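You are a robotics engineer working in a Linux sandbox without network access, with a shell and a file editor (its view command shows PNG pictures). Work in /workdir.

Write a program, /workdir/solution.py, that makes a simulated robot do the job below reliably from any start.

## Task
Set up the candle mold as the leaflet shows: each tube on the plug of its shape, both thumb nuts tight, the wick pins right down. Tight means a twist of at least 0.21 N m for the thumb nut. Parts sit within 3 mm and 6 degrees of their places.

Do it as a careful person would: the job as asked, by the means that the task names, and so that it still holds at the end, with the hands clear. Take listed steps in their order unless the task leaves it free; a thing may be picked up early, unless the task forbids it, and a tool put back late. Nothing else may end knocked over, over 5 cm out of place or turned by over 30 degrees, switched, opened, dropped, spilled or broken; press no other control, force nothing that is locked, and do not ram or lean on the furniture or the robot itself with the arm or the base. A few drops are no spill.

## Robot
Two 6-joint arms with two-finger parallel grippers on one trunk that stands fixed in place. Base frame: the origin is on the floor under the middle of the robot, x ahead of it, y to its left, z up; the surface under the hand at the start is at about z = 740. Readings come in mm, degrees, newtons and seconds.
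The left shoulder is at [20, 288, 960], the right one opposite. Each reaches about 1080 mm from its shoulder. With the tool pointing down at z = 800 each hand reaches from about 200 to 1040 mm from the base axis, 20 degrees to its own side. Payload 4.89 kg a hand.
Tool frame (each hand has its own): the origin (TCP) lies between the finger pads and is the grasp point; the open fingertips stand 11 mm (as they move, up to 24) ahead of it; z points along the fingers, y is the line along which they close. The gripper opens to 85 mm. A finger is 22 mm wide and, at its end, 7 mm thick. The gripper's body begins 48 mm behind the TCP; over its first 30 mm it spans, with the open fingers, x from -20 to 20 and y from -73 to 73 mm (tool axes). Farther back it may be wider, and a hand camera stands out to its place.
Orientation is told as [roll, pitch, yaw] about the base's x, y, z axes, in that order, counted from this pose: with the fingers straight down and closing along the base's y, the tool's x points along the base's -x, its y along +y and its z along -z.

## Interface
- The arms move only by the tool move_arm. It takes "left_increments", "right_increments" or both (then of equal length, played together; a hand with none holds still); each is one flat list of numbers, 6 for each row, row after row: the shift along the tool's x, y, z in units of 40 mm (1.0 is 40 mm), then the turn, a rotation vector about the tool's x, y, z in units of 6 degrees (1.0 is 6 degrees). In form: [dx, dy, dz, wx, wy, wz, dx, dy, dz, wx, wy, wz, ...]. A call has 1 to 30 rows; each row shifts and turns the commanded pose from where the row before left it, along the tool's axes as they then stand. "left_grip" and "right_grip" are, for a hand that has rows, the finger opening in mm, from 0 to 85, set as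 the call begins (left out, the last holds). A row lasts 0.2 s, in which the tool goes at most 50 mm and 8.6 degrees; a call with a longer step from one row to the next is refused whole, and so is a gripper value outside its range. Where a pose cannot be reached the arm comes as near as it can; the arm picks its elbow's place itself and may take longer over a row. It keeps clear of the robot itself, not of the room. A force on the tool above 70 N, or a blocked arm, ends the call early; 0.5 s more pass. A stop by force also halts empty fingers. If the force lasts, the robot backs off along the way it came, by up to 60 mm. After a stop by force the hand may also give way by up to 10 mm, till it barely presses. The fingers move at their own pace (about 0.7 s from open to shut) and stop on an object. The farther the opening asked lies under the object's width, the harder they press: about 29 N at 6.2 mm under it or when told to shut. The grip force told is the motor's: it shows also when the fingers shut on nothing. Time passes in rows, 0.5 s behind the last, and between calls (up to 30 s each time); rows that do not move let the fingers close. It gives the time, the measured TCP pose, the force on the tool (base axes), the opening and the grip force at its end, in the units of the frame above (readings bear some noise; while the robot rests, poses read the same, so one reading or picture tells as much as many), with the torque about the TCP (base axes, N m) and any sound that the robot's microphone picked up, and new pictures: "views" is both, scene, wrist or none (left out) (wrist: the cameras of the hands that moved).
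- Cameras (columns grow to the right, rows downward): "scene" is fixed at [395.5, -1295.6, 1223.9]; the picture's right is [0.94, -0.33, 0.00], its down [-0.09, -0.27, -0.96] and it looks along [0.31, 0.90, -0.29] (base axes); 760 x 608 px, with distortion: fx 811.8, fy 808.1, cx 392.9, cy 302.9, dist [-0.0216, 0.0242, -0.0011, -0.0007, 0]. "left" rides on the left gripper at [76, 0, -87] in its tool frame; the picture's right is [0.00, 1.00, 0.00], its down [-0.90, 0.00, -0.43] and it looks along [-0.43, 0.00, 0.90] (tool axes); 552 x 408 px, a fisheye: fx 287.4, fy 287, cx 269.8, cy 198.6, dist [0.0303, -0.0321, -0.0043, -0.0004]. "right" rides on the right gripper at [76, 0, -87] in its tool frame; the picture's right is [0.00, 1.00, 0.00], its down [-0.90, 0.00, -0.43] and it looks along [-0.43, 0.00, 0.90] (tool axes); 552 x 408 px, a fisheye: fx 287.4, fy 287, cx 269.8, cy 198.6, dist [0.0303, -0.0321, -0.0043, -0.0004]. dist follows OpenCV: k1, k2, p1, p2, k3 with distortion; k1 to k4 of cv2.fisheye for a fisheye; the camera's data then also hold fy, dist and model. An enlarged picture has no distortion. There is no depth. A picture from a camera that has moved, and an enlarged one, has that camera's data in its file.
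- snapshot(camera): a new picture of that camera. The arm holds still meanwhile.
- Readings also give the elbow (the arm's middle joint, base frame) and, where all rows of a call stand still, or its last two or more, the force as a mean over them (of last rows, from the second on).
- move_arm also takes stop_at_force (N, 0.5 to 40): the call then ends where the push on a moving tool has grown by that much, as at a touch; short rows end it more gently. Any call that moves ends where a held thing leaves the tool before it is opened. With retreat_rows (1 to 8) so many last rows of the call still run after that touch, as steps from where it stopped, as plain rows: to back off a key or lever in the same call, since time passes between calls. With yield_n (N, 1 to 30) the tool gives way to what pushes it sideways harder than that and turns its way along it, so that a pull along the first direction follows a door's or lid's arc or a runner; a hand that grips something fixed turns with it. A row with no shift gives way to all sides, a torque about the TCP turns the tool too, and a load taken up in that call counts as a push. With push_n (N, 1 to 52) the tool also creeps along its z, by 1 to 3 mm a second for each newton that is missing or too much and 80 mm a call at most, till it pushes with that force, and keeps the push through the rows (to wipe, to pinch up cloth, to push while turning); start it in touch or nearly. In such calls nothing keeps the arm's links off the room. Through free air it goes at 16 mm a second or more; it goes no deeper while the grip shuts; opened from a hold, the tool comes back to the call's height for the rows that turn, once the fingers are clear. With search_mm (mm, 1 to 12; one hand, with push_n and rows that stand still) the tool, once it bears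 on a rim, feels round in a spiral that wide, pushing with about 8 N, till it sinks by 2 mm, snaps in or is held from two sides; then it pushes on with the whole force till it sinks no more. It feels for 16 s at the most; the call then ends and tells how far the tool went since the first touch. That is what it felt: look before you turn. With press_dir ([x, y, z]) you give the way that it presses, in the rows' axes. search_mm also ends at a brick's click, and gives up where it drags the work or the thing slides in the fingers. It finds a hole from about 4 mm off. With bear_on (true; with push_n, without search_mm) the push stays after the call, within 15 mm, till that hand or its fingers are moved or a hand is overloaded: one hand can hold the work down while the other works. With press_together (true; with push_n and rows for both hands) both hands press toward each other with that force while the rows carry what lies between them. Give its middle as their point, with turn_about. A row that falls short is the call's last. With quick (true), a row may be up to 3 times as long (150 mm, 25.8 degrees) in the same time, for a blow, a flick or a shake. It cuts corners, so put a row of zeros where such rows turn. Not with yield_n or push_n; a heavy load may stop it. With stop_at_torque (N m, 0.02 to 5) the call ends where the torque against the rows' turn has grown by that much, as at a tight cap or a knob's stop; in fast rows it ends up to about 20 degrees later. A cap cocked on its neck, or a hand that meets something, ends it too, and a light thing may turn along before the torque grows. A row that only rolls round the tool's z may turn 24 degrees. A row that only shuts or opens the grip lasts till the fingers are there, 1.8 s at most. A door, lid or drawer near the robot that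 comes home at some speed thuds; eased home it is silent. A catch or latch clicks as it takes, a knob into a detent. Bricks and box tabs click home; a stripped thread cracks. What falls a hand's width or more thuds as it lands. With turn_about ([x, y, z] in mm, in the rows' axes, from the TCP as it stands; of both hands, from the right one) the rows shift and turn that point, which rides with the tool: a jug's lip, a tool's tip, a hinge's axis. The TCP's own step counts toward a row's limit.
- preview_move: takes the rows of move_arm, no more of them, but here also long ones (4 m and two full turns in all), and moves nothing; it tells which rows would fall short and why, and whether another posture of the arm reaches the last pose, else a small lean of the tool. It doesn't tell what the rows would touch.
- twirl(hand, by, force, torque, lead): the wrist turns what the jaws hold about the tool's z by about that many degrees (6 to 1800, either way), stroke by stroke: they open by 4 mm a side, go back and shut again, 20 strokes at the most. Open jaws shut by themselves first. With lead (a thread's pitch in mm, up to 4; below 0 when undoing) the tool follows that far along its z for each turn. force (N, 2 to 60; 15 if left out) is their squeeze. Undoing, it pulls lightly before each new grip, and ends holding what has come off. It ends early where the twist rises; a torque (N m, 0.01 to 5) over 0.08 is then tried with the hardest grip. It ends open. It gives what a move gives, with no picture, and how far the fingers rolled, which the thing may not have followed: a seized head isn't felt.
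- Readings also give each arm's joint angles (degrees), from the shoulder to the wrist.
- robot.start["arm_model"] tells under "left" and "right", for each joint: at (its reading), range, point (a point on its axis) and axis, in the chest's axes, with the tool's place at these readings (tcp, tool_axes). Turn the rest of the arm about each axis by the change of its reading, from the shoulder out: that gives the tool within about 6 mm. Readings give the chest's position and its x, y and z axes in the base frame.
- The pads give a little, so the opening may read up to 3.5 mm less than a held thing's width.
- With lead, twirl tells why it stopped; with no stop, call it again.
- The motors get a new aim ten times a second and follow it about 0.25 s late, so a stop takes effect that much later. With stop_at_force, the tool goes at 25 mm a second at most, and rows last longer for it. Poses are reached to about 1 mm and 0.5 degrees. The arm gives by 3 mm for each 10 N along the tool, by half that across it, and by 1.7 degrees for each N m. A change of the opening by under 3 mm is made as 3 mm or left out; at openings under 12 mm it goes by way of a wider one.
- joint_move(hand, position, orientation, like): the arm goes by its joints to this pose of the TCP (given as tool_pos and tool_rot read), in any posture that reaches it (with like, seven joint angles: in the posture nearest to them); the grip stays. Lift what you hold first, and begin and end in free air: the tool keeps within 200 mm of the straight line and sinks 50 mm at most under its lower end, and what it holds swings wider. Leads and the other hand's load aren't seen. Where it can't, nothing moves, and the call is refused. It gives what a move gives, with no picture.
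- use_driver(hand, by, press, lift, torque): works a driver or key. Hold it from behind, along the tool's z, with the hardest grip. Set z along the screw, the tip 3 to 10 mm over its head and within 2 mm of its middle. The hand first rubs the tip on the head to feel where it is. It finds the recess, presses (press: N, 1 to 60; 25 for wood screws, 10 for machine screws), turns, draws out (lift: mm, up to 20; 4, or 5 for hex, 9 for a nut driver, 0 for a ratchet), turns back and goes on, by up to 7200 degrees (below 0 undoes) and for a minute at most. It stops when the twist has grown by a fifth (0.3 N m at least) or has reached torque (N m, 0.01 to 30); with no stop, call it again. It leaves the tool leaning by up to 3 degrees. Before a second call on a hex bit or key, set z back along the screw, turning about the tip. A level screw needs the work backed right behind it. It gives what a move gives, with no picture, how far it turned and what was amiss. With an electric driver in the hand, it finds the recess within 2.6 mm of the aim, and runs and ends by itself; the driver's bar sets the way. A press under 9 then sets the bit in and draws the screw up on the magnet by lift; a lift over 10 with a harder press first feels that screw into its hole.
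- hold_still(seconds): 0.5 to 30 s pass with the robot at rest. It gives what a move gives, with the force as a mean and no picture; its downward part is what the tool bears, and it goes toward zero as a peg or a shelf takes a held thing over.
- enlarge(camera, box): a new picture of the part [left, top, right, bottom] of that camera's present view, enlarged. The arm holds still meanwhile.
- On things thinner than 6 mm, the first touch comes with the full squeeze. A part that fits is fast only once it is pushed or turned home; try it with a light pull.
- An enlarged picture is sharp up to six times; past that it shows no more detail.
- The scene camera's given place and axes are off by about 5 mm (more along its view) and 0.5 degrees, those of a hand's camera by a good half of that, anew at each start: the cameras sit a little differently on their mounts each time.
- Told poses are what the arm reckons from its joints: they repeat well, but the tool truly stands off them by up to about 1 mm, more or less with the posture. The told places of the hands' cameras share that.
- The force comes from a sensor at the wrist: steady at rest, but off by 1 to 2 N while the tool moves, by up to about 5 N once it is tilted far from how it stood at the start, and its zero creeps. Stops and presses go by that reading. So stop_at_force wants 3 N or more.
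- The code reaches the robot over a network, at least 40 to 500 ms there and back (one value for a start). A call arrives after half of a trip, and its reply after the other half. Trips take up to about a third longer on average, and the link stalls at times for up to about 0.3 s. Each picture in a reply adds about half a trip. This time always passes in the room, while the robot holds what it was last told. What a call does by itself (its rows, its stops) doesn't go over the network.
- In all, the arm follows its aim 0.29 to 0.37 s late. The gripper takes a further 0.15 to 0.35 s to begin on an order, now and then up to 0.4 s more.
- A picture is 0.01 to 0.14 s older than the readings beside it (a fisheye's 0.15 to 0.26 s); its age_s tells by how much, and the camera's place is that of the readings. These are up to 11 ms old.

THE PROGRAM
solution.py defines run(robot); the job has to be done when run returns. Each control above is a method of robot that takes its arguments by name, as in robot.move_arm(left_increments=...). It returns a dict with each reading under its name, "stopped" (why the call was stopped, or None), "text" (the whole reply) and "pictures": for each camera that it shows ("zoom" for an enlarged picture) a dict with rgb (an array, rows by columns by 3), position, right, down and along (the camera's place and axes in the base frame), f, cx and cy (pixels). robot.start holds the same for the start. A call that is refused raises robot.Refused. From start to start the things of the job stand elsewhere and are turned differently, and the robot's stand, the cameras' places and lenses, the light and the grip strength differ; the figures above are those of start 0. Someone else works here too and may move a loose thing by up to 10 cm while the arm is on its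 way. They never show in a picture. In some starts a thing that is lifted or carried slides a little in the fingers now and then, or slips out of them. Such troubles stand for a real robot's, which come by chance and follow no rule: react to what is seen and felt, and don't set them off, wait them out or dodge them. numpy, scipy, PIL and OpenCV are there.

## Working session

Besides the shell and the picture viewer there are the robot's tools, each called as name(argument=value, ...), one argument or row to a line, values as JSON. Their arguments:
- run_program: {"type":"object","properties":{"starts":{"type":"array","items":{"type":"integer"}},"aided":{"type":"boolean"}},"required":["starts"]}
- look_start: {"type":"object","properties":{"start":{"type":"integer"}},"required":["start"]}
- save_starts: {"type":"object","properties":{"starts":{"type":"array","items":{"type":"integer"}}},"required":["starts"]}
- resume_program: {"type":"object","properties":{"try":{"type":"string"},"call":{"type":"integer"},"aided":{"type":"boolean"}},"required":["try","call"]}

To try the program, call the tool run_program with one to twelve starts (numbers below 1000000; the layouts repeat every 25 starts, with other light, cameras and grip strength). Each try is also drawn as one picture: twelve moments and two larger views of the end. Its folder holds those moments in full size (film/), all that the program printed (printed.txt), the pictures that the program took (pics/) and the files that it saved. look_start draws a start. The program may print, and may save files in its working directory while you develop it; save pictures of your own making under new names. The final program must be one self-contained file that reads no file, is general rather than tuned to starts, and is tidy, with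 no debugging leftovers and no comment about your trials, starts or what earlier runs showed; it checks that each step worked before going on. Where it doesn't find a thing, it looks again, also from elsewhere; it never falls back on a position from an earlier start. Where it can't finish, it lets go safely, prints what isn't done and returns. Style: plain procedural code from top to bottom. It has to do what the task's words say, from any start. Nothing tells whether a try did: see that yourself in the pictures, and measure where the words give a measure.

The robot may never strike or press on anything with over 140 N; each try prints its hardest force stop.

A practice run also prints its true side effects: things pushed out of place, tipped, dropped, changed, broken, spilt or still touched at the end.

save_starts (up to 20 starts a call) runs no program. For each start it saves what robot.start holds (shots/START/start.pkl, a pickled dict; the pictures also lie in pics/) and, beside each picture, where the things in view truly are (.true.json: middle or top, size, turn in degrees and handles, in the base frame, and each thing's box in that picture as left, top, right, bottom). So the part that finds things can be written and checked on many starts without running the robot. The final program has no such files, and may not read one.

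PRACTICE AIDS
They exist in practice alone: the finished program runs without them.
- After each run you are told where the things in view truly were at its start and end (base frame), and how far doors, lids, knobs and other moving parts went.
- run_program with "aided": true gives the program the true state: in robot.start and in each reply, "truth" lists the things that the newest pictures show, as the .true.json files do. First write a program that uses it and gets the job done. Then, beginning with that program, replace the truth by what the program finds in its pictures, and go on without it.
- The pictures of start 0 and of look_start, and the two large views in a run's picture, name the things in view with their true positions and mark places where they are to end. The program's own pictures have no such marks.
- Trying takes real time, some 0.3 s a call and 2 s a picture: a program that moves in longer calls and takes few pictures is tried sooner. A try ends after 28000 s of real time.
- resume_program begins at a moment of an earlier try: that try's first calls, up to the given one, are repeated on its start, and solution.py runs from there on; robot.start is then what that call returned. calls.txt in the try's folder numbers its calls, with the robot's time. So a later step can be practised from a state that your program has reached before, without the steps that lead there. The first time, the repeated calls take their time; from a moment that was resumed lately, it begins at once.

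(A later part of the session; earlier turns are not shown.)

```bash
cd /workdir; cat src/40_vision.py; cat src/30_parts.py
```

```text
# ---------------------------------------------------------------- pictures

PLACES = 16


def make_view(picture, tool, gap, mount):
    """A picture with all that is needed to project into it.  mount corrects the camera's told place."""
    told = np.eye(4)
    left, _, right = np.linalg.svd(np.array([picture[axis] for axis in ("right", "down", "along")]).T)
    told[:3, :3], told[:3, 3] = left @ right, picture["position"]
    return SimpleNamespace(
        image=cv2.GaussianBlur(np.asarray(picture["rgb"], np.float32), (0, 0), 0.6),
        camera=tool @ mount @ inv(tool) @ told, tool=tool, screens=gripper_blocks(tool, gap),
        focal=np.array([picture["f"], picture.get("fy", picture["f"])]),
        centre=np.array([picture["cx"], picture["cy"]]) - 0.5,
        fisheye=picture["dist"] if picture.get("model") == "fisheye" else None)


def remounted(view, mount):
    """The same view with a further correction of the camera's place on the hand."""
    view = SimpleNamespace(**vars(view))
    view.camera = view.tool @ mount @ inv(view.tool) @ view.camera
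    return view


def project(view, points):
    """Pixels of points; those far off the camera's axis land outside the picture."""
    local = apply(inv(view.camera), points)
    radius = np.hypot(local[..., 0], local[..., 1]) + 1e-9
    angle = np.arctan2(radius, local[..., 2])
    if view.fisheye is None:
        spread = np.tan(np.minimum(angle, 1.5))
    else:
        spread = angle * (1 + sum(k * angle ** (2 * i + 2) for i, k in enumerate(view.fisheye)))
    spread = np.where(angle < 0.95, spread, 10.0)
    return view.centre + view.focal * local[..., :2] * (spread / radius)[..., None]


def in_sight(view, points, margin=2, screens=()):
    pixels = project(view, points)
    inside = np.all((pixels > margin) & (pixels < np.array(view.image.shape[1::-1]) - 1 - margin), axis=1)
    inside[inside] = ~hidden_by([*view.screens, *screens], view.camera[:3, 3], points[inside])
    return inside


def sample(image, pixels):
    pixels = pixels.astype(np.float32)
    return cv2.remap(image, pixels[..., 0], pixels[..., 1], cv2.INTER_LINEAR, borderMode=cv2.BORDER_REPLICATE)


def find_edges(view, kind, pose, reach, screens):
    """Search across each visible edge point of a part for steps of colour in the picture.

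    Row by row the result tells how clear a step there is at each of evenly spaced places, and
    exactly how far off it lies, in mm across the line of sight.
    """
    eye = view.camera[:3, 3]
    points, tangent, outward, colour = outline(kind, apply(inv(pose), eye))
    points, tangent, outward = apply(pose, points), tangent @ pose[:3, :3].T, outward @ pose[:3, :3].T
    seen = in_sight(view, points, 4, screens)
    if not seen.any():
        return None
    points, tangent, outward, colour = (column[seen] for column in (points, tangent, outward, colour))
    grain = norm(points - eye, axis=1) / view.focal[0]
    pitch = np.maximum(grain / 2, reach / PLACES)
    across = unit(np.cross(points - eye, tangent))
    across *= np.sign(np.sum(across * outward, axis=1))[:, None]
    origin = project(view, points)
    sideways = project(view, points + across * pitch[:, None]) - origin
    lengthways = unit(project(view, points + tangent * grain[:, None]) - origin)
    line = origin[:, None] + np.arange(-PLACES - 3, PLACES + 4)[:, None] * sideways[:, None]
    strips = np.array([sample(view.image, line + shift * lengthways[:, None]) for shift in (-2, -1, 0, 1, 2)])
    profile = strips.mean(axis=0)
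    change = profile[:, :-4] - profile[:, 4:]
    strength = norm(change, axis=2)
    before, middle, after = strength[:, :-2], strength[:, 1:-1], strength[:, 2:]
    peak = (middle >= before) & (middle > after) & (np.einsum("ijk,ik->ij", change[:, 1:-1], colour) >= 0)
    slant = norm(strips[0] - strips[-1], axis=2)[:, 3:-3]
    clarity = peak * np.sqrt(np.clip((middle - 3 - 0.7 * slant) / 20, 0, 1))
    vertex = 0.5 * (before - after) / np.minimum(before - 2 * middle + after, -1e-6)
    offset = (np.arange(-PLACES, PLACES + 1) + np.clip(vertex, -0.5, 0.5)) * pitch[:, None]
    return SimpleNamespace(points=points, across=across, grain=grain, pitch=pitch, offset=offset,
                           clarity=clarity * (0.6 + 0.4 * np.minimum(middle / 80, 1)))


def motion_terms(edges, about):
    """How the edge points move across the line of sight as the part shifts along and turns about a frame's axes."""
    turning = np.radians(np.cross(edges.points - about[:3, 3], edges.across))
    return np.hstack([edges.across @ about[:3, :3], turning @ about[:3, :3]])


def best_jump(terms, clarity, pitch, spread):
    """Of many small moves of a part, the one that puts most of its edge points on steps of colour."""
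    merit = cv2.GaussianBlur(cv2.dilate(clarity, np.ones((1, 3))), (7, 1), 1.5)
    merit = np.pad(merit, ((0, 0), (1, 1)))
    random, best = np.random.default_rng(0), np.zeros(len(spread))
    for scale in (1.0, 0.4, 0.15):
        jumps = np.vstack([best, best + random.uniform(-1, 1, (1200, len(spread))) * spread * scale])
        places = np.clip(np.rint(jumps @ terms.T / pitch).astype(int) + PLACES + 1, 0, 2 * PLACES + 2)
        best = jumps[merit[np.arange(len(terms)), places].sum(axis=1).argmax()]
    return best


def fit(kind, guess, views, slack, reach, about=None, screens=(), mount_slack=None):
    """Fit a part's outline to the pictures.

    slack tells how far the guess may be off along and about the axes of the frame `about`, and reach
    how far from the guess an edge is looked for.  With mount_slack the camera's place on the hand is
    fitted too.  The result holds the pose, the number of matched points, their share of the visible
    outline, that share again in the direction of motion where it is least, and the mount's correction.
    """
    about = guess if about is None else about
    slack = np.concatenate([slack, np.full(6, 1e-6) if mount_slack is None else mount_slack])
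    change, pose, mount, matched, firmness = np.zeros(12), guess, np.eye(4), np.zeros(1), 0.0
    for stage in range(5):
        terms, found = [], []
        for view in views:
            edges = find_edges(remounted(view, mount), kind, pose, reach * 0.5 ** stage, screens)
            if edges is not None:
                found.append(edges)
                terms.append(np.hstack([motion_terms(edges, about), -motion_terms(edges, view.tool)]))
        if not found:
            break
        terms = np.vstack(terms)
        offsets, grain, pitch, clarities = (np.concatenate([vars(edges)[key] for edges in found])
                                            for key in ("offset", "grain", "pitch", "clarity"))
        noise = 0.1 + 0.5 * grain
        step = best_jump(terms, clarities, pitch, slack * 0.4 ** stage) if stage < 2 else np.zeros(12)
        for width in np.geomspace(6 if stage < 3 else 3, 1.5, 8):
            width = np.maximum(width * pitch, noise)[:, None]
            weights = clarities / (1 + ((offsets - (terms @ step)[:, None]) / width) ** 2) ** 2
            pick = np.arange(len(terms)), weights.argmax(axis=1)
            weighted = terms.T * 0.2 * weights[pick] / noise ** 2
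            step = np.linalg.solve(weighted @ terms + np.diag(slack ** -2),
                                   weighted @ offsets[pick] - change / slack ** 2)
        change += step
        pose = about @ frame(change[:3], change[3:6]) @ inv(about) @ guess
        mount = frame(change[6:9], change[9:])
        matched = np.minimum(clarities[pick] / 0.6, 1) * np.exp(-((offsets[pick] - terms @ step) / (1.5 * noise)) ** 2)
        levers = terms * slack / noise[:, None]
        firmness = eigvalsh(levers.T * matched @ levers + 10 * np.eye(12), levers.T @ levers + 10 * np.eye(12))[0]
    # The outline of the seal's plain underside matches its top as well, so it counts for less.
    share = matched.mean() * (0.6 if kind == "seal" and pose[2, 2] < -0.3 else 1)
    return SimpleNamespace(pose=pose, support=matched.sum(), share=share, firmness=firmness, mount=mount)


# ---------------------------------------------------------------- finding parts on the table

CELL = 2.0
WORK_AREA = np.array([[470.0, -800.0], [1100.0, 460.0]])


def ramp(values, start, end):
    return np.clip((values - start) / (end - start), 0, 1)


def likeness(view, kind):
    """How much each pixel looks like a part, by its colour against the table's."""
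    red, green, blue = np.log(view.image + 5).transpose(2, 0, 1)
    red, blue = red - green, blue - green
    wood = (red > 0.04) & (red < 0.3) & (blue < -0.15) & (blue > -0.45) & (green > 4.5)
    if not wood.any():
        return np.zeros_like(red)
    red, green, blue = (channel - np.median(channel[wood]) for channel in (red, green, blue))
    if kind == "base":
        return np.maximum(ramp(blue - red, 0.35, 0.5), 0.6 * np.maximum(ramp(red, 0.25, 0.45), ramp(-green, 0.5, 0.9)))
    if kind == "seal":
        return ramp(red, 0.25, 0.45)
    if kind == "bar":
        return ramp(-green, 0.2, 0.6) * ramp(blue - red, 0.05, 0.2) * ramp(red, -0.25, -0.18)
    if kind == "nut":
        glare = ramp(green, 0.12, 0.25) * ramp(-red, 0.03, 0.1) * ramp(blue, 0.1, 0)
        return np.maximum(ramp(-blue, 0.15, 0.45), glare)
    if kind == "bright metal":
        return ramp(blue - red, 0.08, 0.22) * ramp(green, -0.35, -0.1)
    if kind == "bare table":
        relief = cv2.morphologyEx(cv2.GaussianBlur(green, (0, 0), 1), cv2.MORPH_GRADIENT, np.ones((7, 7)))
        return ramp(relief, 0.25, 0.15) * ramp(abs(blue - red), 0.3, 0.2) * ramp(green, -0.7, -0.5)
    return ramp(-green, 0.1, 0.9) * ramp(abs(blue - red), 0.5, 0.3)


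def plan_view(views, kind, height):
    """The views' likeness to something, merged on a level plane at a height over the table."""
    grid = np.stack(np.meshgrid(*(np.arange(*span, CELL) for span in WORK_AREA.T), [TABLE + height]), -1)[:, :, 0]
    total, weights = 0.0, 1e-3
    for view in views:
        steepness = unit(view.camera[:3, 3] - grid)[..., 2] ** 4
        weight = steepness * in_sight(view, grid.reshape(-1, 3)).reshape(steepness.shape)
        total = total + weight * sample(likeness(view, kind), project(view, grid))
        weights = weights + weight
    return (total / weights).astype(np.float32)


def footprint(length, width, yaw):
    """A filter that answers to an oblong (or, with no length, round) patch with a free border."""
    reach = np.ceil((np.hypot(length, width) / 2 + 10) / CELL)
    x, y = np.meshgrid(*[np.arange(-reach, reach + 1) * CELL] * 2)
    cos, sin = np.cos(np.radians(yaw)), np.sin(np.radians(yaw))
    beyond = np.hypot(x, y) - width / 2
    if length:
        beyond = np.maximum(abs(x * cos + y * sin) - length / 2, abs(y * cos - x * sin) - width / 2)
    inner, border = beyond < 0, (beyond > 3) & (beyond < 10)
    return (inner / inner.sum() - border / border.sum()).astype(np.float32)


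def peaks(score, least, apart, count):
    """The cells of a plan with the highest scores, some way apart: column, row and place on the table."""
    score, found = score.copy(), []
    while len(found) < count and score.max() > least:
        row, column = np.unravel_index(score.argmax(), score.shape)
        found.append((column, row, WORK_AREA[0] + CELL * np.array([column, row])))
        cv2.circle(score, (int(column), int(row)), int(apart / CELL), 0, -1)
    return found


def leaflet_in(plan):
    """The cells that the leaflet covers, and those behind it: it is as bright as the metal parts, but much wider."""
    bright = cv2.morphologyEx((plan > 0.5).astype(np.uint8), cv2.MORPH_CLOSE, np.ones((41, 1)))
    wide = cv2.morphologyEx(bright, cv2.MORPH_OPEN, np.ones((101, 13)))
    wide[:, :plan.shape[1] // 2] = 0
    return np.maximum.accumulate(cv2.dilate(wide, np.ones((41, 7))), axis=1) > 0


def patches(views, kind, length, width, height, count=6):
    """Poses on the table under the patches of this look, size and height that stand out most."""
    plan = plan_view(views, kind, height)
    yaws = np.arange(0, 180, 3) if length else [0]
    scores = np.array([cv2.filter2D(plan, -1, footprint(length, width, yaw), borderType=cv2.BORDER_CONSTANT)
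                       for yaw in yaws])
    best = scores.max(axis=0)
    if kind == "bright metal" or kind in TUBES:
        best[leaflet_in(plan_view(views, "bright metal", height) if kind in TUBES else plan)] = 0
    return [standing(*place, TABLE, yaws[scores[:, row, column].argmax()])
            for column, row, place in peaks(best, 0.12, width * 0.6 + 12, count)]


def lying(spot, height, along, yaw=0.0, pitch=0.0):
    """The pose of a part on its side, with the point that far along its axis at a height over a spot."""
    return spot @ standing(0, 0, height, yaw) @ frame(turn=(0, 90 + pitch, 0)) @ standing(0, 0, -along, 90)


def nut_stances(spot):
    """A nut on a spot: upright, upside down, and on its edge."""
    on_edge = [lying(spot, 14, 10, yaw) for yaw in range(0, 360, 30)]
    return [spot, spot @ frame((0, 0, NUT_HEIGHT), (180, 0, 0)), *on_edge]


def tube_guesses(views, kind, floor):
    yaws = {"round": (0,), "hex": (0, 20, 40), "square": (0, 22, 45, 67)}[kind]
    return [[spot @ standing(0, 0, floor, yaw) for yaw in yaws] for spot in patches(views, kind, 0, 46, floor + 75)]


def upright_guesses(views, kind):
    """For each patch that may be a part as it was laid out, the poses that it may have there."""
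    if kind == "base":
        return [[spot] for spot in patches(views, kind, 300, 100, 12, 3)]
    if kind == "seal":
        return [[spot @ standing(0, 0, 9, end) @ frame(turn=(roll, 0, 0)) for end in (0, 180) for roll in (0, -20, 20)]
                for spot in patches(views, kind, 280, 58, 15, 2)]
    if kind == "bar":
        return [[spot @ frame((shift, 0, height)) for shift in (0, -22, 22) for height in (0, 7, REST_HEIGHT)]
                for spot in patches(views, kind, 280, 26, 18, 2)]
    if kind == "nut":
        return [[spot] for spot in patches(views, kind, 0, 28, 12)]
    if kind == "pin":
        # The pins stand evenly spaced in their block, so two of them point to a third that is hard to make out.
        spots = patches(views, "bright metal", 0, 15, 110)
        spots += [2 * second - first for first, second in permutations(spots, 2) if 44 < norm(second - first) < 56]
        return [[raised(spot, 6)] for spot in spots]
    return tube_guesses(views, kind, 0)


def plate_over(views, kind, spot):
    """The pose, at any height and slant near a spot, in which a plate best covers what looks like it in all views."""
    half = WIDTH[kind] / 2
    probes = np.array([(x, side * (half + out), 5, -np.sign(out)) for x in np.linspace(-125, 125, 6)
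                       for side in (-1, 1) for out in (-6, 8)] +
                      [(end * (140 + out), y, 5, -np.sign(out)) for y in (-half / 2, 0, half / 2)
                       for end in (-1, 1) for out in (-8, 10)])
    masks = [cv2.GaussianBlur(likeness(view, kind), (0, 0), 2) for view in views]
    random = np.random.default_rng(0)
    moves = random.uniform((-70, -50, 0, -35, -40, -25), (70, 50, 130, 35, 40, 25), (1500, 6))
    for _ in range(12):
        turns = Rotation.from_euler("xyz", moves[:, 3:], degrees=True).as_matrix()
        points = apply(spot, probes[:, :3] @ turns.transpose(0, 2, 1) + moves[:, None, :3])
        scores = sum(sample(mask, project(view, points)) for view, mask in zip(views, masks)) @ probes[:, 3]
        best = moves[np.argsort(-scores)[:40]]
        moves = random.multivariate_normal(best.mean(axis=0), 1.5 * np.cov(best.T), 600)
    return spot @ frame(best[0, :3], Rotation.from_euler("xyz", best[0, 3:], degrees=True).as_rotvec(degrees=True))


def fallen_guesses(views, kind):
    """The same for a part that has been dropped; it may have come to rest on the mold or on something else."""
    if kind == "nut":
        return [nut_stances(raised(spot, floor))
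                for floor in (0, BASE_TOP, SEAT["bar"] + BAR_HEIGHT)
                for spot in patches(views, kind, 0, 26, floor + 14, 4)]
    if kind == "pin":
        return [[lying(spot, floor + 7.5, PIN_LENGTH - PIN_HEAD / 2, yaw, pitch)
                 for yaw in range(0, 360, 12) for pitch in (0, 18)]
                for floor in (0, BASE_TOP) for spot in patches(views, "bright metal", 0, 17, floor + 11, 4)]
    if kind in TUBES:
        return tube_guesses(views, kind, 26) + [
            [lying(spot, floor + 25, TUBE_HEIGHT / 2, yaw) for yaw in (0, -15, 15)]
            for floor in (0, 26) for spot in patches(views, "bright metal", 75, 36, floor + 47, 4)]
    poses = [plate_over(views, kind, spot)
             for spot in patches(views, kind, 280, WIDTH[kind], 40, 2 if kind == "seal" else 4)]
    if kind == "seal":
        poses += [pose @ TURNED_OVER for pose in poses]
    else:
        poses += [spot @ ON_ITS_SIDE for spot in patches(views, kind, 280, 14, 16, 2)]
    return [[pose, pose @ END_FOR_END] for pose in poses]


def free_room(views):
    """A plan that tells how far the bare table reaches all round each cell."""
    bare = np.pad(plan_view(views, "bare table", 5) > 0.6, 1).astype(np.uint8)
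    return cv2.distanceTransform(bare, cv2.DIST_L2, 5)[1:-1, 1:-1] * CELL

# ---------------------------------------------------------------- the parts

STUD_X, STUD_TOP, BASE_TOP = 125.0, 131.0, 16.0
STUD_ENDS = np.array([(-STUD_X, 0, 0), (STUD_X, 0, 0)])
SEAL_PLATE, SEAL_TOP = 8.0, 16.0
TUBE_HEIGHT, BAR_HEIGHT, REST_HEIGHT = 75.0, 12.0, 14.0
NUT_HEIGHT, NUT_COLLAR = 16.0, 4.0
PIN_LENGTH, PIN_HEAD = 112.0, 19.0
PLUG_X = {"round": -70.0, "hex": 0.0, "square": 70.0}
SIDES = {"round": 0, "hex": 6, "square": 4}
TUBES, PLATES = tuple(PLUG_X), ("seal", "bar")
NAMES = {"base": "base", "seal": "seal", "round": "round tube", "hex": "hexagonal tube", "square": "square tube",
         "bar": "clamp bar", "nut": "thumb nut", "pin": "wick pin"}
TURNED_OVER, END_FOR_END = frame((0, 0, SEAL_PLATE), (180, 0, 0)), frame(turn=(0, 0, 180))
ON_ITS_SIDE = frame((0, BAR_HEIGHT / 2, 12), (90, 0, 0))

# Colour steps from the inside of an edge to its outside; only their sign is used.
ANY, LIGHT, DARK = (0, 0, 0), (1, 1, 1), (-1, -1, -1)
RED, BLUE, GREY, BRASS = (1, -1.25, 0), (-1, 0, 1.3), (-0.5, 0.3, 1), (0.65, 0, -1)
UP = np.array([0.0, 0.0, 1.0])


def rim(sides, apothem, x, z, count):
    """Points round a level circle or polygon, with their directions along and outward."""
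    if sides:
        angle = np.repeat(np.arange(sides), count // sides) * 2 * np.pi / sides + np.pi / 2
        along = np.tile(np.linspace(-0.85, 0.85, count // sides), sides) * np.tan(np.pi / sides)
    else:
        angle, along = np.arange(count) * 2 * np.pi / count, np.zeros(count)
    outward = np.stack([np.cos(angle), np.sin(angle), 0 * angle], axis=1)
    tangent = np.cross(UP, outward)
    return apothem * (outward + along[:, None] * tangent) + (x, 0, z), tangent, outward


def facing(edge, eye, toward=True):
    """The stretch of a rim whose wall faces the eye, or faces away from it."""
    keep = (np.sum((eye - edge[0]) * edge[2], axis=1) > 0) == toward
    return tuple(column[keep] for column in edge)


def flanks(sides, apothem, x, low, high, eye, count):
    """The two upright lines that bound a rod or a prism as the eye sees it."""
    offset = eye[:2] - (x, 0)
    bearing, distance = np.arctan2(offset[1], offset[0]), norm(offset)
    radius = apothem / np.cos(np.pi / sides) if sides else apothem
    if distance < radius * 1.2:
        return np.zeros((3, 0, 3))
    angle = bearing + np.array([-1, 1]) * np.arccos(radius / distance)
    if sides:
        corners = (np.arange(sides) + 0.5) * 2 * np.pi / sides + np.pi / 2
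        spread = np.sin(corners - bearing) / (distance - radius * np.cos(corners - bearing))
        angle = corners[[spread.argmin(), spread.argmax()]]
    angle = np.repeat(angle, count)
    outward = np.stack([np.cos(angle), np.sin(angle), 0 * angle], axis=1)
    height = np.tile(np.linspace(low, high, count), 2)
    return radius * outward + (x, 0, 0) + height[:, None] * UP, np.tile(UP, (2 * count, 1)), outward


def cylinder(sides, apothem, low, high, eye, count):
    """The silhouette of a rod or a prism, and the whole rim of an end that faces the eye."""
    bottom, top = (rim(sides, apothem, 0, z, count) for z in (low, high))
    return [bottom if eye[2] < low else facing(bottom, eye), top if eye[2] > high else facing(top, eye),
            flanks(sides, apothem, 0, 0.9 * low + 0.1 * high, 0.1 * low + 0.9 * high, eye, count // 4)]


def line(start, end, outward, count=16):
    points = np.linspace(start, end, count)
    return points, np.tile(unit(points[-1] - points[0]), (count, 1)), np.tile(outward, (count, 1))


def pin_point(eye):
    """The silhouette of a pin's conical point."""
    opening = np.degrees(np.arccos(np.clip(0.25 * eye[2] / (norm(eye[:2]) + 1e-9), -1, 1)))
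    bearing = np.degrees(np.arctan2(eye[1], eye[0]))
    sides = [standing(0, 0, 0, bearing + angle) for angle in (-opening, opening)]
    return [line(*apply(side, [(0.6, 0, 0.4), (1.9, 0, 5.6)]), side[:3, 0] - UP / 4, 8) for side in sides]


def plate(length, width, corner, low, high, eye):
    """The silhouette of a flat oblong plate."""
    edges, (back, front) = [], (low, high) if eye[2] > low else (high, low)
    for outward, away, half in (((1, 0, 0), length, width), ((-1, 0, 0), length, width),
                                ((0, 1, 0), width, length), ((0, -1, 0), width, length)):
        outward, away, half = np.array(outward, float), away / 2, half / 2 - corner - 1
        tangent = np.cross(UP, outward)
        along = np.linspace(-half, half, int(10 + half / 3))[:, None]
        points = outward * away + along * tangent + UP * (back if eye @ outward > away else front)
        edges.append((points, tangent + 0 * along, outward + 0 * along))
    return tuple(np.vstack(column) for column in zip(*edges))


def outline(kind, eye):
    """A part's visible edges in its own frame: points, tangents, outward directions, colour steps."""
    clear_top = eye[2] - 0.25 * norm(eye[:2])
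    neck = PIN_LENGTH - PIN_HEAD
    if kind == "base":
        edges = [(plate(299.4, 99.4, 3, 1, BASE_TOP - 0.8, eye), BLUE)]
        for x in (-STUD_X, STUD_X):
            edges.append((rim(0, 3.0, x, STUD_TOP, 20), ANY))
            edges.append((flanks(0, 4.0, x, STUD_TOP - 20, STUD_TOP - 3, eye, 10), ANY))
    elif kind == "seal" and eye[2] < 0:
        edges = [(plate(280, 58, 6, 0, SEAL_PLATE, eye), RED)]
        edges += [(rim(0, 4.6, x, 0, 16), ANY) for x in (-STUD_X, STUD_X)]
        edges += [(rim(0, 2.3, x, 0, 16), ANY) for x in PLUG_X.values()]
    elif kind == "seal":
        edges = [(plate(280, 58, 6, 0, SEAL_PLATE, eye), RED)]
        edges += [(rim(0, 4.6, x, SEAL_PLATE, 16), ANY) for x in (-STUD_X, STUD_X)]
        for tube, x in PLUG_X.items():
            edges.append((rim(SIDES[tube], 19.0, x, SEAL_TOP, 48), LIGHT))
            edges.append((rim(SIDES[tube], 12.0, x, SEAL_TOP, 36), DARK))
    elif kind in ("bar", "bar over mold"):
        edges = [(plate(280, 24, 3, 0, BAR_HEIGHT, eye), DARK if kind == "bar" else ANY)]
        edges += [(rim(0, 4.6, x, BAR_HEIGHT, 20), ANY) for x in (-STUD_X, STUD_X)]
        edges += [(rim(0, 2.7, x, BAR_HEIGHT, 16), ANY) for x in PLUG_X.values()]
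    elif kind == "nut" and clear_top > NUT_HEIGHT:
        edges = [(rim(0, 14.0, 0, NUT_HEIGHT, 48), ANY), (rim(0, 4.3, 0, NUT_HEIGHT, 24), ANY),
                 (facing(rim(0, 14.25, 0, NUT_COLLAR, 48), eye), BRASS)]
    elif kind == "nut":
        edges = [(edge, ANY) for edge in cylinder(0, 14.1, NUT_COLLAR, NUT_HEIGHT, eye, 36)]
        edges += [(facing(rim(0, 9.0, 0, 0, 32), eye), ANY)] * bool(eye[2] < NUT_HEIGHT)
        edges += [(rim(0, 5.25, 0, 0, 24), ANY)] * bool(eye[2] < -norm(eye[:2]) / 4)
    elif kind in ("pin", "whole pin") and clear_top > PIN_LENGTH:
        edges = [(facing(rim(0, 7.6, 0, PIN_LENGTH - 3, 32), eye, False), GREY),
                 (rim(0, 6.1, 0, PIN_LENGTH, 24), ANY),
                 (facing(rim(0, 7.6, 0, neck + 1, 32), eye), ANY),
                 (flanks(0, 7.6, 0, neck + 2, PIN_LENGTH - 4, eye, 8), ANY),
                 (flanks(0, 2.0, 0, 34 if kind == "pin" else 8, neck - 25, eye, 12), ANY)]
        if kind == "whole pin":
            edges += [(edge, ANY) for edge in pin_point(eye)]
    elif kind in ("pin", "whole pin"):
        edges = [(edge, ANY) for edge in (*cylinder(0, 6.1, neck, PIN_LENGTH, eye, 20)[:2], *pin_point(eye),
                                          flanks(0, 7.5, 0, neck + 2, PIN_LENGTH - 4, eye, 8),
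                                          flanks(0, 2.0, 0, 8, neck - 10, eye, 16))]
    elif clear_top > TUBE_HEIGHT:
        sides = SIDES[kind]
        edges = [(rim(sides, 25.0, 0, TUBE_HEIGHT, 72), ANY),
                 (rim(sides, 22.5, 0, TUBE_HEIGHT, 72), np.negative(GREY)),
                 (flanks(sides, 25.0, 0, 3, TUBE_HEIGHT - 6, eye, 10), ANY),
                 (facing(rim(sides, 25.0, 0, 0, 36), eye), ANY)]
    else:
        edges = [(edge, ANY) for edge in cylinder(SIDES[kind], 25.0, 0, TUBE_HEIGHT, eye, 60)]
    columns = [np.vstack([edge[i] for edge, _ in edges]) for i in range(3)]
    return (*columns, np.vstack([np.tile(step, (len(edge[0]), 1)) for edge, step in edges]))


def solids(kind, pose):
    """Blocks that enclose a part."""
    if kind == "base":
        return [box(pose, (-150, -50, 0), (150, 50, BASE_TOP))] + [
            box(pose, (x - 4, -4, 0), (x + 4, 4, STUD_TOP)) for x in (-STUD_X, STUD_X)]
    if kind == "seal":
        return [box(pose, (-140, -29, 0), (140, 29, SEAL_PLATE)),
                box(pose, (-92, -22, 0), (92, 22, SEAL_TOP))]
    if kind == "pin":
        return [box(pose, (-2, -2, 0), (2, 2, PIN_LENGTH)),
                box(pose, (-7.5, -7.5, PIN_LENGTH - PIN_HEAD), (7.5, 7.5, PIN_LENGTH))]
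    x, y, z = {"bar": (140, 12, BAR_HEIGHT), "nut": (14, 14, NUT_HEIGHT),
               "hex": (28, 25, TUBE_HEIGHT)}.get(kind, (25, 25, TUBE_HEIGHT))
    return [box(pose, (-x, -y, 0), (x, y, z))]
```

```bash
cd /workdir; cat src/10_head.py src/20_geom.py src/50_arm.py; cat dev/t_rank.py; cat dev/lg.sh; cat dev/build.py
```

```text
"""Set up the pillar candle mold: seal, three tubes, clamp bar, two thumb nuts, three wick pins.

Every part is found in the hand cameras' pictures, measured again once it is in the fingers, and
put in place with guarded moves.  Lengths are in mm, angles in degrees, poses are 4 x 4 matrices.
A part's frame has its origin in the middle of its underside and z along its axis.
"""
from functools import cache
from itertools import permutations
from types import SimpleNamespace

import cv2
import numpy as np
from numpy.linalg import inv, norm
from scipy.linalg import eigvalsh
from scipy.spatial.transform import Rotation

TABLE = 740.0
HANDS = ("right", "left")
OTHER = {"right": "left", "left": "right"}


# ---------------------------------------------------------------- geometry

def frame(shift=(0, 0, 0), turn=(0, 0, 0)):
    """The pose with this position and this rotation vector."""
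    pose = np.eye(4)
    pose[:3, :3] = cv2.Rodrigues(np.radians(np.asarray(turn, float)))[0]
    pose[:3, 3] = shift
    return pose


def turn_of(pose):
    return Rotation.from_matrix(pose[:3, :3]).as_rotvec(degrees=True)


def apply(pose, points):
    return np.asarray(points, float) @ pose[:3, :3].T + pose[:3, 3]


def unit(vectors):
    return vectors / (norm(vectors, axis=-1, keepdims=True) + 1e-12)


def standing(x, y, z, yaw=0.0):
    return frame((x, y, z), (0, 0, yaw))


def pointing_down(x, y, z, yaw=0.0):
    return standing(x, y, z, yaw) @ frame(turn=(0, 180, 0))


def raised(pose, height):
    return frame((0, 0, height)) @ pose


def yaw_of(pose):
    return np.degrees(np.arctan2(pose[1, 0], pose[0, 0]))


def level(pose):
    """The nearest pose that stands flat on the table."""
    return standing(*pose[:2, 3], TABLE, yaw_of(pose))


def lean_of(pose):
    """The angle between a frame's z axis and the vertical line."""
    return np.degrees(np.arccos(min(1.0, abs(pose[2, 2]))))


def fallen(pose):
    return pose[2, 2] < 0.8


def wrap(angle):
    return (angle + 180) % 360 - 180


def box(pose, low, high):
    """A solid block: its middle's pose and its half sizes."""
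    low, high = np.asarray(low, float), np.asarray(high, float)
    return pose @ frame((low + high) / 2), (high - low) / 2


def distance_to(block, points):
    """Signed distance of points from a block."""
    beyond = np.abs(apply(inv(block[0]), points)) - block[1]
    return norm(np.maximum(beyond, 0), axis=-1) + np.minimum(beyond.max(axis=-1), 0)


def bottom_of(blocks):
    return min(pose[2, 3] - abs(pose[2, :3]) @ half for pose, half in blocks)


def hidden_by(blocks, eye, points):
    hidden = np.zeros(len(points), bool)
    for pose, half in blocks:
        local = inv(pose)
        start = apply(local, eye)
        ray = apply(local, points) - start + 1e-9
        a, b = (-half - start) / ray, (half - start) / ray
        enter, leave = np.minimum(a, b).max(axis=1), np.maximum(a, b).min(axis=1)
        hidden |= (enter < leave) & (enter < 1) & (leave > 0)
    return hidden


def fingertip(gap):
    """How far the fingertips stand ahead of the TCP."""
    return float(np.interp(gap, (0, 15, 29, 50, 58, 70, 85), (24, 24.2, 23.7, 21.2, 19.5, 16.3, 11)))


def gripper_blocks(tool, gap):
    """The parts of the gripper that can stand in the hand camera's view."""
    half, tip = gap / 2, fingertip(gap)
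    blocks = [box(tool, (-22, -70, -120), (22, 70, -44))]
    for side in (tool, tool @ frame(turn=(0, 0, 180))):
        blocks.append(box(side, (-12.5, half - 1, -60), (12.5, half + 15, tip + 1.5)))
        blocks.append(box(side, (-22, half - 12, -90), (22, half + 38, tip - 35)))
    return blocks


# ---------------------------------------------------------------- moving the arms

SIDE_LIMIT = 550.0  # The wrist stays on this side of the table's left edge, where a wall may stand.

state = SimpleNamespace()


class Trouble(Exception):
    """A step went otherwise than planned."""


def call(control, **arguments):
    reply = getattr(state.robot, control)(**arguments)
    state.readings.update(reply)
    return reply


def play(hand, rows, **options):
    """Play rows of shifts (mm) and turns (degrees), and tell why the arm stopped short, if it did."""
    for first in range(0, len(rows), 30):
        options[f"{hand}_increments"] = (np.array(rows[first:first + 30]) / (40, 40, 40, 6, 6, 6)).ravel().tolist()
        stopped = call("move_arm", **options)["stopped"]
        if stopped:
            return stopped
    return None


def tool_of(hand):
    pose = frame(state.readings[f"{hand}_tool_pos"])
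    pose[:3, :3] = Rotation.from_euler("xyz", state.readings[f"{hand}_tool_rot"], degrees=True).as_matrix()
    return pose @ frame(turn=(0, 180, 0))


def gap_of(hand):
    return state.readings[f"{hand}_finger_gap"]


def force_on(hand):
    return np.array(state.readings[f"{hand}_contact_force"])


def posture(hand, tool):
    """The arm at a tool pose: the reach it has to spare, the angle of its last joint, points along its wrist."""
    side = 1 if hand == "left" else -1
    shoulder = np.array([60, 420 * side, 960])
    wrist = apply(tool, (0, 0, -242)) - shoulder
    radius = max(np.hypot(*wrist[:2]), 140)
    heading = np.arctan2(wrist[1], wrist[0]) + side * np.arcsin(134 / radius)
    across = np.array([-np.sin(heading), np.cos(heading), 0])
    outward = unit(np.cross(tool[:3, 2], across))
    links = wrist + np.array([(0, 0), (-100, 0), (-100, 67 * side), (-100, 134 * side)]) @ (outward, across)
    return SimpleNamespace(spare=817 - norm(links[-1]), wrist=links + shoulder,
                           last_joint=np.degrees(np.arctan2(outward @ tool[:3, 1], -outward @ tool[:3, 0])))


def reachable(hand, tool, spare=4):
    if tool[2, 2] > -0.45:
        return False
    arm = posture(hand, tool)
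    return arm.spare > spare and abs(arm.last_joint) < 168 and arm.wrist[:, 1].max() < SIDE_LIMIT


def path_between(hand, start, goal, step, turn):
    """Evenly spaced tool poses along a straight line, spinning the way round that the last joint allows."""
    ends = []
    for pose in (start, goal):
        axis = np.cross(UP, -pose[:3, 2])
        lean = unit(axis) * np.degrees(np.arctan2(norm(axis), -pose[2, 2]))
        ends.append(np.concatenate([pose[:3, 3], lean, [yaw_of(frame(turn=-lean) @ pose) + 180]]))
    change = ends[1] - ends[0]
    wrist_turn = posture(hand, goal).last_joint - posture(hand, start).last_joint
    change[6] = wrap(change[6] + wrist_turn) - wrist_turn
    count = int(np.ceil(max(norm(change[:3]) / step, (norm(change[3:6]) + abs(change[6])) / turn, 1)))
    stages = [ends[0] + change * i / count for i in range(count + 1)]
    return [frame(stage[:3], stage[3:6]) @ pointing_down(0, 0, 0, stage[6]) for stage in stages]


def move(hand, *goals, step=40, turn=8, rest=0, grip=None, **options):
    """Take the tool through these poses, and tell why it stopped short, if it did."""
    poses = [tool_of(hand)]
    for goal in goals:
        poses += path_between(hand, poses[-1], goal, step, turn)[1:]
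    changes = [inv(before) @ after for before, after in zip(poses, poses[1:])]
    if grip is not None:
        options[f"{hand}_grip"] = float(grip)
    return play(hand, [[*change[:3, 3], *turn_of(change)] for change in changes] + [[0] * 6] * rest, **options)


def snapshot(hand):
    picture = state.robot.snapshot(camera=hand)["pictures"][hand]
    return make_view(picture, tool_of(hand), gap_of(hand), state.mount[hand])


def lens_view(hand, tool, gap):
    """What the hand camera would take in from a tool pose; its image is not a new one."""
    view = SimpleNamespace(**vars(state.lens[hand]))
    view.camera = tool @ state.mount[hand] @ inv(view.tool) @ view.camera
    view.tool, view.screens = tool, gripper_blocks(tool, gap)
    return view


def close_view(hand, points, margin=8.0, screens=()):
    """An enlarged picture of those points that are in sight, with a margin in mm round them."""
    view = lens_view(hand, tool_of(hand), gap_of(hand))
    points = points[in_sight(view, points, 2, screens)]
    if not len(points):
        return snapshot(hand)
    pixels, size = project(view, points), np.array(view.image.shape[1::-1])
    border = margin * view.focal[0] / norm(points - view.camera[:3, 3], axis=1).min()
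    side = np.clip(np.ptp(pixels, axis=0).max() + 2 * border, 92, 300)
    corner = np.clip((pixels.min(axis=0) + pixels.max(axis=0) - side) / 2, 0, size - side)
    picture = state.robot.enlarge(camera=hand, box=[int(v) for v in (*corner, *corner + side)])["pictures"]["zoom"]
    return make_view(picture, tool_of(hand), gap_of(hand), state.mount[hand])


def load_blocks(hand, tool):
    """The blocks of the part in this hand, if there is one, at a tool pose."""
    part = state.held[hand]
    return solids(part.kind, tool @ part.in_hand) if part else []


def outward_of(hand, tool):
    """The level direction in which the arm stretches to a tool pose."""
    return unit(tool[:3, 3] * (1, 1, 0) - (60, 420 if hand == "left" else -420, 0))


def leaned(hand, tool, lean):
    """The tool pose with its wrist leaned toward the arm, which lets it reach farther."""
    return frame(tool[:3, 3], np.cross(outward_of(hand, tool), UP) * lean) @ frame(-tool[:3, 3]) @ tool


def aloft(hand, tool):
    """The pose above a tool pose at which hand and load clear everything; it leans if need be."""
    for lean in range(0, 35, 4):
        pose = leaned(hand, tool, lean)
        lowest = bottom_of(gripper_blocks(pose, 0) + load_blocks(hand, pose))
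        pose = raised(pose, max(0, TABLE + STUD_TOP + (28 if state.held[hand] else 18) - lowest))
        if posture(hand, pose).spare > 4:
            break
    return pose


def travel(hand, goal, grip=None):
    """Go up, across and down to a pose, feeling for obstacles on the way down; a short step is made straight."""
    if tool_of(OTHER[hand])[0, 3] > 450:
        park(OTHER[hand])
    above, stopped = aloft(hand, goal), None
    near = norm((goal - tool_of(hand))[:2, 3]) < 12 and norm(turn_of(inv(goal) @ tool_of(hand))) < 10
    if not near:
        stopped = move(hand, aloft(hand, tool_of(hand)), above, step=25, rest=1, grip=grip)
    if not stopped and (near or norm(above - goal) > 0.01):
        stopped = move(hand, goal, step=10, turn=3, rest=1, grip=grip, stop_at_force=8)
    if stopped:
        raise Trouble(stopped)


def park(hand):
    move(hand, aloft(hand, tool_of(hand)), pointing_down(400, 480 if hand == "left" else -480, 1080))


def set_gap(hand, gap):
    move(hand, grip=gap, rest=1)


def settle(hand, goal, probes):
    """Bring the probes (tool frame) right over their places; the arm only takes steps of 1 mm and 0.5 degrees."""
    for attempt in range(10):
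        tool = tool_of(hand)
        miss = apply(goal, probes) - apply(tool, probes)
        askew = abs(turn_of(goal @ inv(tool))).max() > 0.3 + 0.03 * attempt
        if not askew and norm(miss[:, :2], axis=1).max() < 0.4 + 0.05 * attempt and abs(miss[:, 2]).max() < 2:
            return
        stopped = move(hand, goal if askew else frame(miss.mean(axis=0)) @ tool, step=10, turn=3, stop_at_force=8)
        if stopped:
            raise Trouble(stopped)


def lower(hand, height, force, step=10):
    """Go straight down till the TCP is at a height or the hand feels a push, and tell how far it fell short."""
    tool = tool_of(hand)
    move(hand, raised(tool, height - tool[2, 3]), step=step, stop_at_force=force)
    return tool_of(hand)[2, 3] - height


def lift(hand, height):
    stopped = move(hand, raised(tool_of(hand), height), step=8)
    if stopped:
        raise Trouble(stopped)

import sys;sys.path.insert(0,'dev')
from data import *
load(globals())
r,mk,pics=sys.argv[1],int(sys.argv[2]),eval(sys.argv[3])
L=log(r);vars(state).update(pickle.loads(L['marks'][mk]));state.surveys+=1
views=[make_view(*getpic(L,i)) for i in pics]
loose=[p for p in state.parts if p.where in('table','lost')]
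for kind in (sys.argv[4:] or dict.fromkeys(p.kind for p in loose)):
    for m in recognise(views,kind,guesses_for(views,[p for p in loose if p.kind==kind]))[:12]:
        print(kind,round(m.share,2),middle_of(kind,m.pose)[:3,3].round(),'lean',lean_of(m.pose).round(),[round(fit(kind,m.pose,[v],(5,5,4,1,.5,1),8).share,2) for v in best_views(views,kind,m.pose)],[(round(shown(v,kind,m.pose),1),round(fit(kind,m.pose,[v],(5,5,4,1,.5,1),8).share,2)) for v in views if shown(v,kind,m.pose)>.5])
#!/bin/bash
# lg.sh RUN FROM-regex N-lines [skip]
awk -v p="$2" -v n=$3 -v b=${4:-0} '{L[NR]=$0} !s&&$0~p{s=NR} END{for(i=s-b;i<s-b+n;i++)print L[i]}' runs/$1/log.txt | sed "s/, 'press_dir'.*\]}/}/; s/stopped in row \([0-9]*\) (.* hand): /S\1 /; s/the force on the tool changed.*//; s/move_arm //; s/stop_at_force/saf/; s/  */ /g; s/\[ /[/g" | cut -c1-165
"""python3 dev/build.py [RUN:MARK] [extra files]: concatenate src/*.py (+ extras) into solution.py"""
import glob,sys,pickle,base64
a=sys.argv[1:];tail='\nBLOB=None\n' if a else ''
if a and ':' in a[0]:
    r,n=a.pop(0).split(':');L=pickle.load(open(f'/workdir/runs/{r}/log.pkl','rb'))
    tail='\nBLOB=%r\n'%base64.b64encode(pickle.dumps((int(n),L['marks'][int(n)],L['lens'])))
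open('/workdir/solution.py','w').write(''.join(open(f).read() for f in sorted(glob.glob('/workdir/src/*.py'))+a)+tail)
```

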